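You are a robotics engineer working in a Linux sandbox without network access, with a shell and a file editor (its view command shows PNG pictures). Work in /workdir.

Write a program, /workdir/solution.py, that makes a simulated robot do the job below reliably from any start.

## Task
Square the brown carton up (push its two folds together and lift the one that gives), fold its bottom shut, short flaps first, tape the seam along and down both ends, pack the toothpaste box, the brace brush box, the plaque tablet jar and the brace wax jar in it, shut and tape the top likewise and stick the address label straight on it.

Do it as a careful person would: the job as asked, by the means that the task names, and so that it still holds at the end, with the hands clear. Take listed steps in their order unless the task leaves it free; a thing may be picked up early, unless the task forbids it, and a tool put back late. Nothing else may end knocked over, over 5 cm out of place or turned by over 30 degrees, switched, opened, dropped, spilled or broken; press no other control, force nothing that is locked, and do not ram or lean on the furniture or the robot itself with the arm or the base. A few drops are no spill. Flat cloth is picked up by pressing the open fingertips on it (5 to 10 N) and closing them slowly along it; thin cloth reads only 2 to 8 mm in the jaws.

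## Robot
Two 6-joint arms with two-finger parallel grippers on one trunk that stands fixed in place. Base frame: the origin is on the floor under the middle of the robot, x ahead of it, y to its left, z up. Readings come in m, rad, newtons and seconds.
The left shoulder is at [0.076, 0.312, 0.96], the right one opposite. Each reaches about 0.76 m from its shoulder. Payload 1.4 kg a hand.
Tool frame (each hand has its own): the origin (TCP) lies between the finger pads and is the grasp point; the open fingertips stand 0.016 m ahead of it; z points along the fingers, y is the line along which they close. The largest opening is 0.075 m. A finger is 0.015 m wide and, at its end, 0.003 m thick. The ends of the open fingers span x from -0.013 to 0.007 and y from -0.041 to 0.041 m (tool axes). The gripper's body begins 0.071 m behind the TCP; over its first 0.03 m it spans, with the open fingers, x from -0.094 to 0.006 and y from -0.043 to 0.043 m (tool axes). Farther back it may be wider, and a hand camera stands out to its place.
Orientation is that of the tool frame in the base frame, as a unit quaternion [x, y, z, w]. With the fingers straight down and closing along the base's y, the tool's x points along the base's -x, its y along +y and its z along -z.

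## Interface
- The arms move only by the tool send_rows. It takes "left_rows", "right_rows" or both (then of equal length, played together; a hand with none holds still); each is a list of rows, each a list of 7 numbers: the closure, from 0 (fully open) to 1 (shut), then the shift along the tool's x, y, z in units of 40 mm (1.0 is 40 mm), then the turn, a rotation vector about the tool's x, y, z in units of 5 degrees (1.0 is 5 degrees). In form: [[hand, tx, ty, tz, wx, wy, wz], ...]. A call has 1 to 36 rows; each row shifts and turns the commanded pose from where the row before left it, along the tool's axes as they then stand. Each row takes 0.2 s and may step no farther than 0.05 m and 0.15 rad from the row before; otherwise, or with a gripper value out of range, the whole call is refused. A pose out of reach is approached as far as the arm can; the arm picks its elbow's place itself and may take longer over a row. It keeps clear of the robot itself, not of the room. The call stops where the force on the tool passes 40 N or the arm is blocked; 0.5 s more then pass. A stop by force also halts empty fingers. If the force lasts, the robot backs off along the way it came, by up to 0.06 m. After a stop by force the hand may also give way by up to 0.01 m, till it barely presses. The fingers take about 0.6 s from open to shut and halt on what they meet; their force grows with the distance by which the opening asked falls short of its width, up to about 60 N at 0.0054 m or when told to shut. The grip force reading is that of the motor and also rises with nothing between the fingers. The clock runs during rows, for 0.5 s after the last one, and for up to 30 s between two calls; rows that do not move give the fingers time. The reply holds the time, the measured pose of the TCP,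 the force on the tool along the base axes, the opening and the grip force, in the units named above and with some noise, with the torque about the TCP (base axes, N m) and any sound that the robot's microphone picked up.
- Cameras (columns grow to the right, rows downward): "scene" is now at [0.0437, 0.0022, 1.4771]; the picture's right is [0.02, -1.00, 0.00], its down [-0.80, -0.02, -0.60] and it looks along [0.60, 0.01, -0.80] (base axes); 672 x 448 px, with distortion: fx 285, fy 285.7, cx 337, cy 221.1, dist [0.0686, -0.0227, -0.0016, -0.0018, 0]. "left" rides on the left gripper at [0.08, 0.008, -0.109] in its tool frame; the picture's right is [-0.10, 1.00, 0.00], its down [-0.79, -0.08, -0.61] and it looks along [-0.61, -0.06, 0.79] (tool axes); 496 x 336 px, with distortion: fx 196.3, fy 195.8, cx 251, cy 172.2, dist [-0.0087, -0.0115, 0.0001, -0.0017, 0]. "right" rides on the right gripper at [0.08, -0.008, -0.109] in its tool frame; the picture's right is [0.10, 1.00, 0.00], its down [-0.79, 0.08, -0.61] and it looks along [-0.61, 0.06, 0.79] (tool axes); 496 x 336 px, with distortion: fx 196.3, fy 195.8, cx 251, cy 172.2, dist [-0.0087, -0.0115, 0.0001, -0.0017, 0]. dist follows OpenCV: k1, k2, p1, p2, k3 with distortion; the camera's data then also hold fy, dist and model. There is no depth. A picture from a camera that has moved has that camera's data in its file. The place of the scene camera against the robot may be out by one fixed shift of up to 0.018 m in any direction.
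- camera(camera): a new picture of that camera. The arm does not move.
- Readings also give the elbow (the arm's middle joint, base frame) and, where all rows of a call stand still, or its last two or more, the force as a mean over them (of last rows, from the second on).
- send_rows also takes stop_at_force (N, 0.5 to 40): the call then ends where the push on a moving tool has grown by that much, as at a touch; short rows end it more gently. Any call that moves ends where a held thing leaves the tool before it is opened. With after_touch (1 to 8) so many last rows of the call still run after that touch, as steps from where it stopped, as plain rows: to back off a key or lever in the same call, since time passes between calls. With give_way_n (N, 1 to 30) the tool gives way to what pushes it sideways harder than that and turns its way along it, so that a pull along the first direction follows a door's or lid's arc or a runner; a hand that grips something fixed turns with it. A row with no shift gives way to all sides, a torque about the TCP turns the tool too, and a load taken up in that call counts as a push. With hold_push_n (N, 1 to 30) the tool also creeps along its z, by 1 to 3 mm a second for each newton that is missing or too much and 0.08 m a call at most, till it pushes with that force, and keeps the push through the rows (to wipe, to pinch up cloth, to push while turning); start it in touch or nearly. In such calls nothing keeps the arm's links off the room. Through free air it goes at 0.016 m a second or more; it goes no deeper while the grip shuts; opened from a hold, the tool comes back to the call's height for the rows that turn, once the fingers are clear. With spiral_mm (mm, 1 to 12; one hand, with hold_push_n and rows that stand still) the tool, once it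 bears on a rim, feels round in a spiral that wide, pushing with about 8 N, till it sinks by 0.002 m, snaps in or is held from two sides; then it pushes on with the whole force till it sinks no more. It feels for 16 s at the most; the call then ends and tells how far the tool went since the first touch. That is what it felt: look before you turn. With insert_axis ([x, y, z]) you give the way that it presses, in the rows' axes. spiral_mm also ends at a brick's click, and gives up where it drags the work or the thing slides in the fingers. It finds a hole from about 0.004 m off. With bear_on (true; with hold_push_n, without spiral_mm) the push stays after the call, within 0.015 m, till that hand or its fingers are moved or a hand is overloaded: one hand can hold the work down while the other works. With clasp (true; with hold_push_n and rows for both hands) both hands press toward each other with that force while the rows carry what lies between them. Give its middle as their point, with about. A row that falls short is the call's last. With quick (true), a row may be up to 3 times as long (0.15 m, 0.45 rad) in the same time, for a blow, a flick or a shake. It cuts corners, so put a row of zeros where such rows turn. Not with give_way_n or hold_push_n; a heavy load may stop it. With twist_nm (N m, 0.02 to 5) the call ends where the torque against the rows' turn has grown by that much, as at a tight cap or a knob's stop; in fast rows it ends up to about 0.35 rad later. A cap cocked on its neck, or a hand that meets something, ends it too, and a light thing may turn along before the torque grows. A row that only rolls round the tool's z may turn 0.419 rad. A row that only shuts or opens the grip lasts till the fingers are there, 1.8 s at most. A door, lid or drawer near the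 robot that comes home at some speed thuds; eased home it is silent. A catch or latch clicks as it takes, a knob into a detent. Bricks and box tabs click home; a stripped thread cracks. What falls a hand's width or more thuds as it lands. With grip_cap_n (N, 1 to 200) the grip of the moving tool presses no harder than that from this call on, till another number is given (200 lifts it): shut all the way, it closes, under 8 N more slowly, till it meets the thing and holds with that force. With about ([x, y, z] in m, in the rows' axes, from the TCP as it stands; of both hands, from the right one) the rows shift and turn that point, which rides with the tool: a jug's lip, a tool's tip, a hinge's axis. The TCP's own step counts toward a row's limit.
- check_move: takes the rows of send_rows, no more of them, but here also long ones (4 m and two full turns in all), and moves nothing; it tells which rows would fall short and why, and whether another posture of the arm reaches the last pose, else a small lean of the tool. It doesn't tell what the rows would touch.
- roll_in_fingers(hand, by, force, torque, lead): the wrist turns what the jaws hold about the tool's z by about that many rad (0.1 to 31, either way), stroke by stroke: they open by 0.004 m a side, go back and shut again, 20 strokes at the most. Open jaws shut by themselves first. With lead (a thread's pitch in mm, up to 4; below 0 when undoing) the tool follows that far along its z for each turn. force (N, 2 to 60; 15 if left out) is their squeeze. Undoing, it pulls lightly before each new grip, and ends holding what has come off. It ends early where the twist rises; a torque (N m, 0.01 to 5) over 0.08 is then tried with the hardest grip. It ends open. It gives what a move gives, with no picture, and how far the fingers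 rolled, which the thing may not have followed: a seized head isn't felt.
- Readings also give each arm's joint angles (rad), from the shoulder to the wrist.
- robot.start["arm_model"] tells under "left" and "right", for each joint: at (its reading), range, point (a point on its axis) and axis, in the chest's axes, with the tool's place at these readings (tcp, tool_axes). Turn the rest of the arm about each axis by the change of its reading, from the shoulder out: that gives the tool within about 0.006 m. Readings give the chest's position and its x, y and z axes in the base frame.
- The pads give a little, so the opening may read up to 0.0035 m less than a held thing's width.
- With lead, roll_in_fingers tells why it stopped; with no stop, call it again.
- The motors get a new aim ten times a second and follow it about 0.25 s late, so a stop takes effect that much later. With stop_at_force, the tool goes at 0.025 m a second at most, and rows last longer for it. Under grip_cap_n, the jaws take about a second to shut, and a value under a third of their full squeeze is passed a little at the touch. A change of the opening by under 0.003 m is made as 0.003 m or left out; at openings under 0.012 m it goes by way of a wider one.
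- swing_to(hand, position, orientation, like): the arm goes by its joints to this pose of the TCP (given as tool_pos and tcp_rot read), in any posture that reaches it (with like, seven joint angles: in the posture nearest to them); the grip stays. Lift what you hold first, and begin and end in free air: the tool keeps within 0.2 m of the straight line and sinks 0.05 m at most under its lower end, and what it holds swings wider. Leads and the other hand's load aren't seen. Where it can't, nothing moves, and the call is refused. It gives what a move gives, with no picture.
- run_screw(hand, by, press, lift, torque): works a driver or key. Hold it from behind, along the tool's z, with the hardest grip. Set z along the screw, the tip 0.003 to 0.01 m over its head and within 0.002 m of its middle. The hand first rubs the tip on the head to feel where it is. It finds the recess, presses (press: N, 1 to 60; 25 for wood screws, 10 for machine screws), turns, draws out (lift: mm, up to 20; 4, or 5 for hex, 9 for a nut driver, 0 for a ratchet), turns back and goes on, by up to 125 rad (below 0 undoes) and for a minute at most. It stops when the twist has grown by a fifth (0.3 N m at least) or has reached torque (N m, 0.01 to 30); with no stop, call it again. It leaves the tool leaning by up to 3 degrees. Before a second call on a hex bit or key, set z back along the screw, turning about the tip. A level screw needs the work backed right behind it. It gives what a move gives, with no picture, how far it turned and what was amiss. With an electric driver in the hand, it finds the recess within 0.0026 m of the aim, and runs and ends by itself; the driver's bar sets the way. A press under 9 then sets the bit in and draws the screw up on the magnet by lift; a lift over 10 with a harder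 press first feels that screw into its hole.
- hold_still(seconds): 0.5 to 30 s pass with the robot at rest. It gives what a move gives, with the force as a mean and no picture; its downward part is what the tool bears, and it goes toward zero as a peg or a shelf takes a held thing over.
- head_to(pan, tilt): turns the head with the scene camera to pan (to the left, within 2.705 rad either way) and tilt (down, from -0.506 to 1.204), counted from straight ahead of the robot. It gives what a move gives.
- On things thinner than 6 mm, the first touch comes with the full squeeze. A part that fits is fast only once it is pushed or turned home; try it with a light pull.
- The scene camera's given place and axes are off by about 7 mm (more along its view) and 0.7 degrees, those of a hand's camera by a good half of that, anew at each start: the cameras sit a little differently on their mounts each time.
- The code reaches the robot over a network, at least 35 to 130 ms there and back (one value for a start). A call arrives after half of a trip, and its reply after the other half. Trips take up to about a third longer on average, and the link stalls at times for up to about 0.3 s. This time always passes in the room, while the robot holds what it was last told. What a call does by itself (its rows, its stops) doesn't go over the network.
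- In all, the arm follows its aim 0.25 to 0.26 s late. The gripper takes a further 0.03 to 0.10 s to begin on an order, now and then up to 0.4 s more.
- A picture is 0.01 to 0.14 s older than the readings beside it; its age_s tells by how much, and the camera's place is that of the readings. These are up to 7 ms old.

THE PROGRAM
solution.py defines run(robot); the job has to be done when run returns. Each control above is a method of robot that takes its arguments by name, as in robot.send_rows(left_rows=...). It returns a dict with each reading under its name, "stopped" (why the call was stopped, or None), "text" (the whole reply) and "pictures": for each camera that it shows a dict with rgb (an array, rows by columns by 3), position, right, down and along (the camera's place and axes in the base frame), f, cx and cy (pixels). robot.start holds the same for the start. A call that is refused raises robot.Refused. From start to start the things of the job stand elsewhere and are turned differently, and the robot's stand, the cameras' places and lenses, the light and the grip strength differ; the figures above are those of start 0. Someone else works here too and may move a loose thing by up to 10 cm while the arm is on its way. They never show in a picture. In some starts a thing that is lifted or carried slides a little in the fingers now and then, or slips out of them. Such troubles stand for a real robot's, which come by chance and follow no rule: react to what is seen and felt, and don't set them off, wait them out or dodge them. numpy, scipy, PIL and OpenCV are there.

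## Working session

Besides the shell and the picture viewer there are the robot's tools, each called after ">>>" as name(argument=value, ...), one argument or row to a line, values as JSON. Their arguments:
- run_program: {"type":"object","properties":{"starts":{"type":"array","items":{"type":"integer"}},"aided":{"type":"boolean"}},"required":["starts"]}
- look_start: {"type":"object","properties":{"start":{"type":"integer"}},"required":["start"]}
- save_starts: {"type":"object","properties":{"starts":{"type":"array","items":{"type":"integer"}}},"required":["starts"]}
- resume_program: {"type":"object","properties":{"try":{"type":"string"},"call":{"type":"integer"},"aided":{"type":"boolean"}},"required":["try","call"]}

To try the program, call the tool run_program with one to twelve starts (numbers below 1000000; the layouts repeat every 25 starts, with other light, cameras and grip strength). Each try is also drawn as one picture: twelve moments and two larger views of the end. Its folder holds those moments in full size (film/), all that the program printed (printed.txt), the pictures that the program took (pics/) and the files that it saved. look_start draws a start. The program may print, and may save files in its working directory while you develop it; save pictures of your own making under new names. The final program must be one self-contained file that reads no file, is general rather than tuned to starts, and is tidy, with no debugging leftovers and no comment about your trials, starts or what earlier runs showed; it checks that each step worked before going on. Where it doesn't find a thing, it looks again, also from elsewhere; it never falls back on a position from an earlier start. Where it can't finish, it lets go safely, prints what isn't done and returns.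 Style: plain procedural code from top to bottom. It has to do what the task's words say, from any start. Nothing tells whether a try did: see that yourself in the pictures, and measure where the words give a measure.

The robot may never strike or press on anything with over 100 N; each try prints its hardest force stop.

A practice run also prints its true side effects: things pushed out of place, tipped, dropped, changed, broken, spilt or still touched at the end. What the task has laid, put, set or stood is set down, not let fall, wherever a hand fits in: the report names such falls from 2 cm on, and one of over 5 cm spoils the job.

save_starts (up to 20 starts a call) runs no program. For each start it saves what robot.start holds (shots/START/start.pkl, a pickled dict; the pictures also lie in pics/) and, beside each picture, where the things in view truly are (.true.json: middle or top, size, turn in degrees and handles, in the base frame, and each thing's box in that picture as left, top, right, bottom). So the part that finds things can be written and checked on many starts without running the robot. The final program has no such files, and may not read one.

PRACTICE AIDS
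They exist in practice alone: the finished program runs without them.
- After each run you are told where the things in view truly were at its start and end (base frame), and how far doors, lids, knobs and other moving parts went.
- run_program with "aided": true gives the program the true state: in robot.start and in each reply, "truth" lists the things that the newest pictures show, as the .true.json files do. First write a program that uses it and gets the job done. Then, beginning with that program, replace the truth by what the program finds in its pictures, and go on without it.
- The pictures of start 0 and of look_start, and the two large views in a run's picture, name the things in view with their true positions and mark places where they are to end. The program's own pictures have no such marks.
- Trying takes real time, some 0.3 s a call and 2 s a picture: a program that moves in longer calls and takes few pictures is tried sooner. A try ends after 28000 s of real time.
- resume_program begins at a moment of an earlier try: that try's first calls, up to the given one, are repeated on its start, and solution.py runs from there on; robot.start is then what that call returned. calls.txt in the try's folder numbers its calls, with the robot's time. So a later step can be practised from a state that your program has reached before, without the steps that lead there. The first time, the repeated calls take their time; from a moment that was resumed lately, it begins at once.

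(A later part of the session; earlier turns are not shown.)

View /workdir/tmp/m.png

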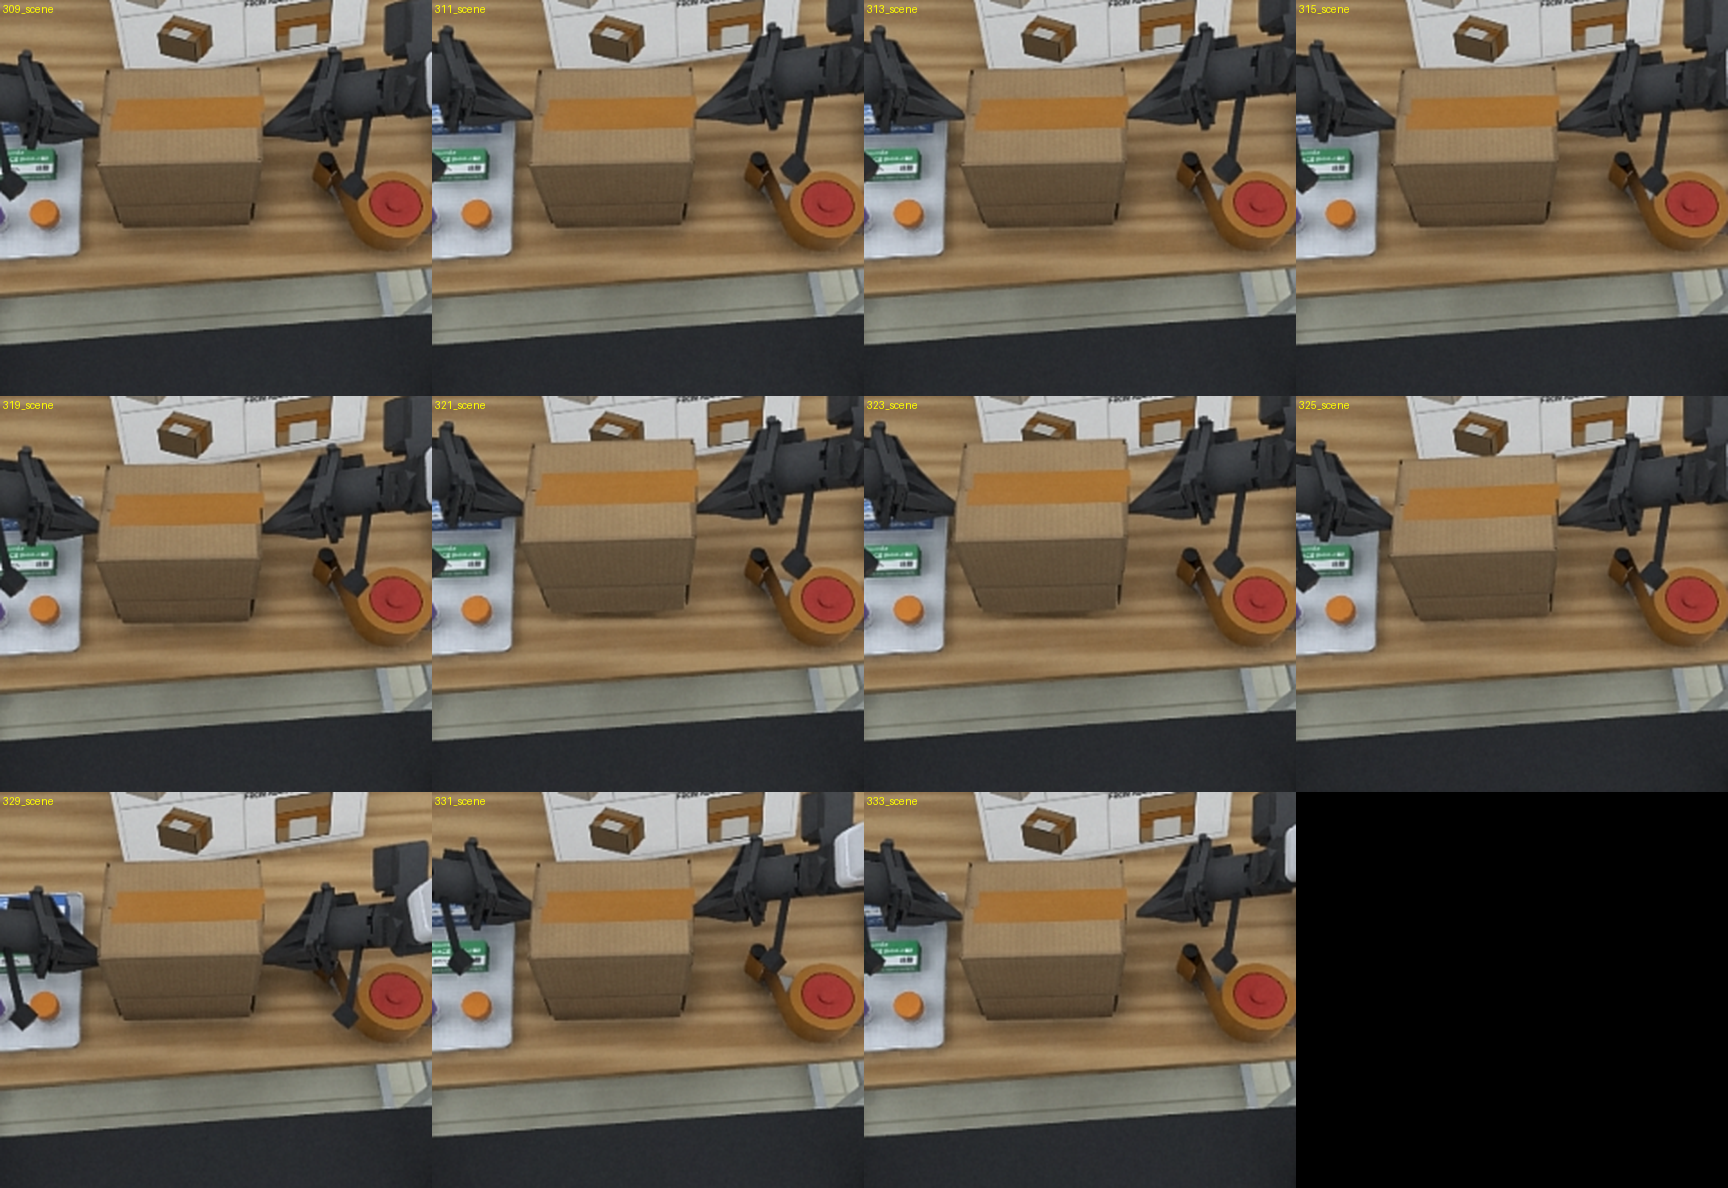

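```bash
cd /workdir && wc -l dev/*.py tools/*.py
```

```text
   31 dev/aik.py
   34 dev/coll.py
   20 dev/e1.py
   26 dev/geom.py
   34 dev/kin.py
  274 dev/lib0.py
   28 dev/off.py
   19 dev/ov.py
   16 dev/sph.py
    7 dev/starts.py
  141 dev/steps.py
   21 tools/last.py
   15 tools/mk.py
   15 tools/montage.py
   18 tools/ortho.py
  699 total
```

```bash
cd /workdir && cat dev/lib0.py
```

```text
import json, time, pickle
import numpy as np, cv2
from scipy.spatial.transform import Rotation as Rot

SIDES = ("left", "right")
class S: pass
def unit(v):
    v = np.asarray(v, float); return v / np.linalg.norm(v)
def rot(axis, deg): return Rot.from_rotvec(unit(axis) * np.radians(deg)).as_matrix()
def rz(d): return rot([0,0,1], d)
def frame(z, y):
    z = unit(z); y = np.asarray(y, float); y = unit(y - z * (y @ z))
    return np.column_stack([np.cross(y, z), y, z])
def frame_zx(z, x):
    z = unit(z); x = np.asarray(x, float); x = unit(x - z * (x @ z))
    return np.column_stack([x, np.cross(z, x), z])
DOWN = frame([0,0,-1],[0,1,0])
def V(*a): return np.array(a, float)
def meas(side):
    return np.array(S.last[side + "_tool_pos"]), Rot.from_quat(S.last[side + "_tcp_rot"]).as_matrix()
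def force(side): return np.array(S.last[side + "_contact_force"])
SNAP = {}
def snapshot():
    return pickle.dumps({k: v for k, v in vars(S).items() if k not in ("robot", "last", "log", "truth") and not k.startswith("__")})
def dump():
    SNAP[S.n] = snapshot(); pickle.dump(SNAP, open("snap.pkl", "wb"))
class Counted:
    def __init__(s, r): s._r = r; s.Refused = r.Refused; s.start = r.start
    def __getattr__(s, k):
        f = getattr(s._r, k)
        def g(**kw):
            SNAP[S.n] = snapshot()
            S.n += 1
            return f(**kw)
        return g
def checkpoint(name):
    d = {k: v for k, v in vars(S).items() if k not in ("robot",) and not k.startswith("__")}
    d["last"] = {k: v for k, v in d["last"].items() if k != "pictures"}
    pickle.dump(d, open(f"ck_{name}_{S.n}.pkl", "wb")); print("CHECKPOINT", name, S.n)
def restore(blob):
    import base64, zlib
    for k, v in pickle.loads(zlib.decompress(base64.b64decode(blob))).items():
        if k != "last": setattr(S, k, v)
def begin(robot):
    S.robot = Counted(robot); S.last = robot.start; S.n = 0; S.truth = {}
    S.cmd = {s: meas(s) for s in SIDES}
    S.grip = {s: 0.0 if S.last[s+"_gripper_width"] > 0.07 else 1.0 for s in SIDES}
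    S.log = []
    S.model = robot.start.get("arm_model")
    note(robot.start)
    np.set_printoptions(precision=3, suppress=True, linewidth=200)
    if globals().get("BLOB"): restore(BLOB)
def note(r):
    S.last = {**S.last, **r}
    tr = r.get("truth")
    if tr:
        if isinstance(tr, dict): tr = tr.get("things", [])
        for t in tr: S.truth[t["name"]] = t
    return r
def rows_for(side, path):
    p, R = S.cmd[side]; rows = []
    for q, Q, g in path:
        rows.append([float(g), *(R.T @ (q - p) / 0.04), *(Rot.from_matrix(R.T @ Q).as_rotvec() / np.radians(5))])
        p, R = q, Q
    return [[float(x) for x in r] for r in rows]
def steps_needed(a, b, dp, dr):
    return int(np.ceil(max(np.linalg.norm(b[0] - a[0]) / dp, np.linalg.norm(Rot.from_matrix(a[1].T @ b[1]).as_rotvec()) / dr, 1e-6)))
def between(a, b, f):
    return a[0] + f * (b[0] - a[0]), a[1] @ Rot.from_rotvec(f * Rot.from_matrix(a[1].T @ b[1]).as_rotvec()).as_matrix()
def go(left=None, right=None, dp=0.04, dr=0.14, wait=0, **kw):
    """left/right: list of (p, R, grip) way points (None keeps the value)."""
    ways = {s: w if isinstance(w, list) else [w] for s, w in (("left", left), ("right", right)) if w is not None}
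    n = max(len(w) for w in ways.values())
    paths = {s: [] for s in ways}; cur = {s: (*S.cmd[s], S.grip[s]) for s in ways}
    for i in range(n):
        nxt = {}
        for s, w in ways.items():
            t = tuple(w[min(i, len(w) - 1)]) + (None,) * 2
            nxt[s] = tuple(cur[s][k] if t[k] is None else t[k] for k in range(3))
        m = max(steps_needed(cur[s], nxt[s], dp, dr) for s in ways)
        for s in ways:
            for k in range(1, m + 1):
                paths[s].append((*between(cur[s], nxt[s], k / m), nxt[s][2]))
        cur = nxt
    for s in ways: paths[s] += [paths[s][-1]] * wait
    N = len(paths[s])
    for i in range(0, N, 36):
        args = {s + "_rows": rows_for(s, paths[s][i:i + 36]) for s in ways}
        r = note(S.robot.send_rows(**args, **kw))
        for s in ways:
            e = paths[s][min(i + 36, N) - 1]; S.cmd[s] = e[:2]; S.grip[s] = e[2]
        if not r["stopped"] and "out of reach" not in r["text"]:
            for s in ways: S.log.append((s, S.cmd[s], r[s+"_joint angles"], r[s+"_contact_force"], r[s+"_wrist_torque"], meas(s)))
        if "out of reach" in r["text"]:
            txt(r); S.misses = getattr(S, "misses", 0) + 1
            if S.misses > 2: raise SystemExit("too many out of reach")
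            for s in ways: S.cmd[s] = meas(s)
            break
        if r["stopped"]:
            print("STOPPED", r["stopped"]); txt(r)
            for s in ways: S.cmd[s] = meas(s)
            break
    return r
def show(tag="", sides=SIDES):
    out = f"[{S.n}] {tag}"
    for s in ([sides] if isinstance(sides, str) else sides):
        p, R = meas(s); e = Rot.from_matrix(R @ S.cmd[s][1].T).as_rotvec(degrees=True)
        out += f" | {s[0]} p={np.round(p,3)} e={np.round((p-S.cmd[s][0])*1000).astype(int)} r={np.round(e,1)} F={np.round(force(s),1)} w={S.last[s+'_gripper_width']:.4f}"
    print(out)
def pic(cam, name=None):
    r = note(S.robot.camera(camera=cam)); P = r["pictures"][cam]
    if name:
        pickle.dump({k: v for k, v in r.items()}, open(name + ".pkl", "wb"))
    return P
def look_at(cam_pos, target, side, up):
    """tool pose whose camera at cam_pos looks at target; 'up' ~ tool y."""
    al = unit(V(*target) - V(*cam_pos)); C = frame(al, up)
    s = 1 if side == "left" else -1
    Ct = frame([-0.61, -0.06 * s, 0.79], [-0.10 * s, 1, 0])
    R = C @ Ct.T
    return V(*cam_pos) - R @ V(0.08, 0.008 * s, -0.109), R

def txt(r):
    print("   TXT:", " / ".join(l for l in r["text"].split("\n") if not l.startswith(("left_","right_","chest","head","t:","left joints","right joints"))))
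def peek(cam_pos, target, side, up):
    """target straight along tool z from the camera (clear of the fingers)."""
    s = 1 if side == "left" else -1
    R = frame(V(*target) - V(*cam_pos), up)
    return V(*cam_pos) - R @ V(0.08, 0.008 * s, -0.109), R

def carton_truth(tag=""):
    tr = {t["name"][13:]: t for t in S.last.get("truth", []) if t["name"].startswith("brown carton")}
    out = " ".join(f"{''.join(w[0] for w in k.split()).upper()}={t['now']:.0f}" for k, t in sorted(tr.items()) if "now" in t and abs(t["now"]) >= 1.5 and k != "back wall")
    for k in ("",):
        if k in tr: out += f" |{np.round(V(*tr[k]['centre'])*1000).astype(int)} {tr[k]['yaw']:.0f} {tr[k]['tilt']}"
    print(f"[{S.n}]", tag, out)
def lean(azim, tilt, roll=0):
    """fingers down, leaning so they point 'tilt' deg towards azimuth; roll about own z."""
    return rz(azim) @ rot([0,1,0], -tilt) @ DOWN @ rz(roll)
def tip(p, R, d=0.016):
    return V(*p) - R[:, 2] * d, R

JOINTS = [0, 1, 3, 4, 5, 6]
STIFF = V(80, 80, 80, 10, 10, 10)
CHEST = V(0, 0, 0.96)
def spin(a, t):
    K = np.array([[0, -a[2], a[1]], [a[2], 0, -a[0]], [-a[1], a[0], 0]])
    return np.eye(3) + np.sin(t) * K + (1 - np.cos(t)) * K @ K
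def fk(side, q):
    m = S.model[side]; R = np.eye(3); t = np.zeros(3); pts = []; axs = []
    for k, i in enumerate(JOINTS):
        P = np.array(m["point"][i]); A = unit(m["axis"][i])
        pts.append(R @ P + t + CHEST); axs.append(R @ A)
        Ri = spin(A, q[k] - m["at"][i]); t = t + R @ (P - Ri @ P); R = R @ Ri
    return R @ np.array(m["tcp"]) + t + CHEST, R @ np.array(m["tool_axes"]).T, np.array(pts), np.array(axs)
def limits(side): return np.array([S.model[side]["range"][i] for i in JOINTS])
def ik(side, p, R, q=None):
    L = limits(side); q = V(0, 0.4, 1.6, 0.8, 1.57, 0) if q is None else q.copy()
    for _ in range(60):
        a, Q, pts, axs = fk(side, q)
        e = np.r_[p - a, 0.2 * Rot.from_matrix(R @ Q.T).as_rotvec()]
        if np.linalg.norm(e) < 1e-4: break
        J = np.vstack([np.cross(axs, a - pts).T, 0.2 * axs.T])
        d = J.T @ np.linalg.solve(J @ J.T + 1e-4 * np.eye(6), e)
        q = np.clip(q + d * min(1, 0.4 / np.abs(d).max()), L[:, 0], L[:, 1])
    return q, np.linalg.norm(e)
def loaded(side, p, R, *loads):
    """commanded pose at which the tool stands at (p, R) and exerts the forces (F, point)."""
    q, _ = ik(side, p, R); a, Q, pts, axs = fk(side, q)
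    tau = sum(np.cross(axs, at - pts) @ F for F, at in loads)
    b, B, _, _ = fk(side, q + tau / STIFF)
    return p + b - a, Rot.from_matrix(B @ Q.T @ R).as_matrix()
def press(side, pt, R, F):
    return loaded(side, *tip(pt, R), (V(*F), V(*pt)))
def tipat(s):
    p, R = meas(s); return p + R[:, 2] * 0.016
LIM = np.radians([[-148, 173], [-88, 118], [2, 175], [-88, 88], [2, 178], [-118, 118]])
def arm(side, p, R):
    """analytic IK -> (q, points [J2,J3,J4,wrist], shortfall)"""
    s = 1 if side == "right" else -1
    w = p - 0.1663 * R[:, 2] - 0.044 * R[:, 0]
    foot = np.array([0.06, -0.3 * s, 0.96])
    az = np.arctan2(w[1] - foot[1], w[0] - foot[0])
    e = np.array([np.cos(az), np.sin(az), 0]); n = np.array([-e[1], e[0], 0]); up = np.array([0, 0, 1.0])
    z = R[:, 2]; pitch = np.arctan2(-z[2], z @ e)
    if pitch < -2: pitch += 2 * np.pi
    u = e * np.cos(pitch) - up * np.sin(pitch); down = np.cross(n, u)
    j2 = foot + 0.02 * e; j4 = w - 0.074 * u
    a, b = (j4 - j2) @ e, j4[2] - j2[2]; d = np.hypot(a, b); l1, l2 = 0.264, 0.2523
    short = max(0, d - (l1 + l2))
    bend = np.arccos(np.clip((d * d - l1 * l1 - l2 * l2) / (2 * l1 * l2), -1, 1))
    q2 = np.arctan2(a, b) - np.arctan2(l2 * np.sin(bend), l1 + l2 * np.cos(bend))
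    q3 = bend + 0.2402
    q4 = pitch - (q2 + q3 - np.pi / 2)
    q5 = np.pi / 2 - s * np.arcsin(np.clip(z @ n, -1, 1))
    q6 = s * np.arctan2(R[:, 0] @ np.cross(z, down), R[:, 0] @ down)
    j3 = j2 + l1 * (e * np.sin(q2) + up * np.cos(q2))
    return np.array([s * az, q2, q3, q4, q5, q6]), np.array([j2, j3, j4, w]), short
def margin(side, p, R):
    """smallest room to a limit in degrees (elbow stretch counted too), and its name"""
    q, pts, short = arm(side, p, R)
    m = np.degrees(np.minimum(q - LIM[:, 0], LIM[:, 1] - q)); m[2] = min(m[2], np.degrees(q[2] - 0.2402) - 10 - short * 1000)
    cam = p + R @ np.array([0.088, 0, -0.118]); j4 = pts[2]
    body = min(max(cam[0] - 0.18, cam[2] - 0.88), max(j4[0] - 0.21, j4[2] - 0.92), max(j4[0] - 0.17, j4[2] - 0.96)) * 500
    j = int(np.argmin(m))
    return (body, "body") if body < m[j] else (m[j], f"J{j+1}")

def fk6(side, q):
    s = 1 if side == "right" else -1
    A = spin(V(0,0,1), s*q[0]); n = A[:,1]; Y = V(0,1,0)
    j1 = V(0.06,-0.3*s,0.96); j2 = j1 + A@V(0.02,0,0)
    A2 = A@spin(Y,q[1]); j3 = j2 + A2@V(0,0,0.264)
    A3 = A2@spin(Y,q[2]-np.pi/2); j4 = j3 + A3@V(0.245,0,0.06)
    A4 = A3@spin(Y,q[3]); w = j4 + A4@V(0.074,0,0)
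    A5 = A4@spin(V(0,0,-s),q[4]-np.pi/2); A6 = A5@spin(V(s,0,0),q[5])
    R = A6@np.array([[0,0,1],[0,1,0],[-1,0,0.]])
    return w + 0.1663*R[:,2] + 0.044*R[:,0], R, np.array([j1,j2,j3,j4,w,w]), np.array([V(0,0,s),n,n,n,-s*A4[:,2],s*A5[:,0]])
def loaded(side, p, R, *loads):
    q = arm(side, p, R)[0]; a, Q, pts, axs = fk6(side, q)
    tau = sum(np.cross(axs, at - pts) @ F for F, at in loads)
    b, B, _, _ = fk6(side, q + tau / STIFF)
    return p + b - a, Rot.from_matrix(B @ Q.T @ R).as_matrix()
def gunframe(psi,beta):
    t=rz(psi)@V(1,0,0); z=V(0,0,1); b=np.radians(beta)
    X=-z*np.cos(b)-t*np.sin(b); Y=-t*np.cos(b)+z*np.sin(b)
    return np.column_stack([X,Y,np.cross(X,Y)])
COM = V(0.02,-0.002,-0.004); ROLLER = V(0.141,-0.05,0); WG = 4.0
def gun_cmd(o, Gf, F=None, w=1.0, side="right"):
    """o: roller centre; S.gp/S.gR = tool in gun frame"""
    p = o + Gf @ (S.gp - ROLLER); R = Gf @ S.gR
    loads = [(V(0,0,WG*w), o + Gf @ (COM - ROLLER))] + ([(V(*F), o)] if F is not None else [])
    return loaded(side, p, R, *loads)
def gun_at(side="right"):
    p, R = meas(side); Gf = R @ S.gR.T
    return p + Gf @ (ROLLER - S.gp), Gf
def gun_truth():
    pic("scene"); t = S.truth["red tape gun"]; return t
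def swing(left=None, right=None, **kw):
    """joint-space way to each hand's list of poses"""
    ways = {s: w if isinstance(w, list) else [w] for s, w in (("left", left), ("right", right)) if w is not None}
    cur = {s: S.cmd[s] for s in ways}; out = {s: [] for s in ways}
    for i in range(max(len(w) for w in ways.values())):
        goal = {s: w[min(i, len(w) - 1)] for s, w in ways.items()}
        qs = {s: (arm(s, *cur[s])[0], arm(s, *goal[s][:2])[0]) for s in ways}
        n = int(max(np.abs(b - a).max() for a, b in qs.values()) / 0.1) + 1
        for s, (a, b) in qs.items():
            m = margin(s, *goal[s][:2])
            if m[0] < 0: print("MARGIN", s, m)
            g = goal[s][2] if len(goal[s]) > 2 else None
            out[s] += [(*fk6(s, a + (b - a) * k / n)[:2], g) for k in range(1, n + 1)]; cur[s] = goal[s][:2]
    return go(**out, dp=0.049, dr=0.149, **kw)
def at(side, pt, R, F=None, g=None):
    m = margin(side, *tip(pt, R))
    if m[0] < 0: print("MARGIN", side, m, pt)
    return (*(tip(pt, R) if F is None else press(side, pt, R, F)), g)
REST = {"left": (V(0.24,0.46,1.0), rz(35)@DOWN), "right": (V(0.24,-0.46,1.0), rz(-35)@DOWN)}
def tr(tag=""):
    pic("scene"); carton_truth(f"{tag} {np.round(force('left')).astype(int)}{np.round(force('right')).astype(int)}")
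def clasp_R(side, gam, pitch, roll=0):
    s = 1 if side == "left" else -1; g = np.radians(gam)
    return rot([0,1,0], pitch) @ frame_zx(V(np.sin(g), -s*np.cos(g), 0), -V(np.cos(g), s*np.sin(g), 0)) @ rz(s*roll)

def gun_go(way, dp=0.02, dr=0.1, left=None, **kw):
    """way: list of (roller, Gf, F); straight for the roller"""
    out = []; cur = S.gun
    for w in way if isinstance(way, list) else [way]:
        w = (w[0], w[1], V(*w[2]) if len(w) > 2 else V(0,0,0)); n = max(steps_needed(cur, w, dp, dr), int(np.linalg.norm(w[2] - cur[2]) / 2))
        for k in range(1, n + 1):
            o, Gf = between(cur, w, k / n); out.append(gun_cmd(o, Gf, cur[2] + (w[2] - cur[2]) * k / n))
            m = margin("right", *out[-1])
            if m[0] < 0: print("MARGIN gun", m, o)
        cur = w
    S.gun = cur
    return go(right=out, left=left, dp=0.049, dr=0.149, **kw)
```

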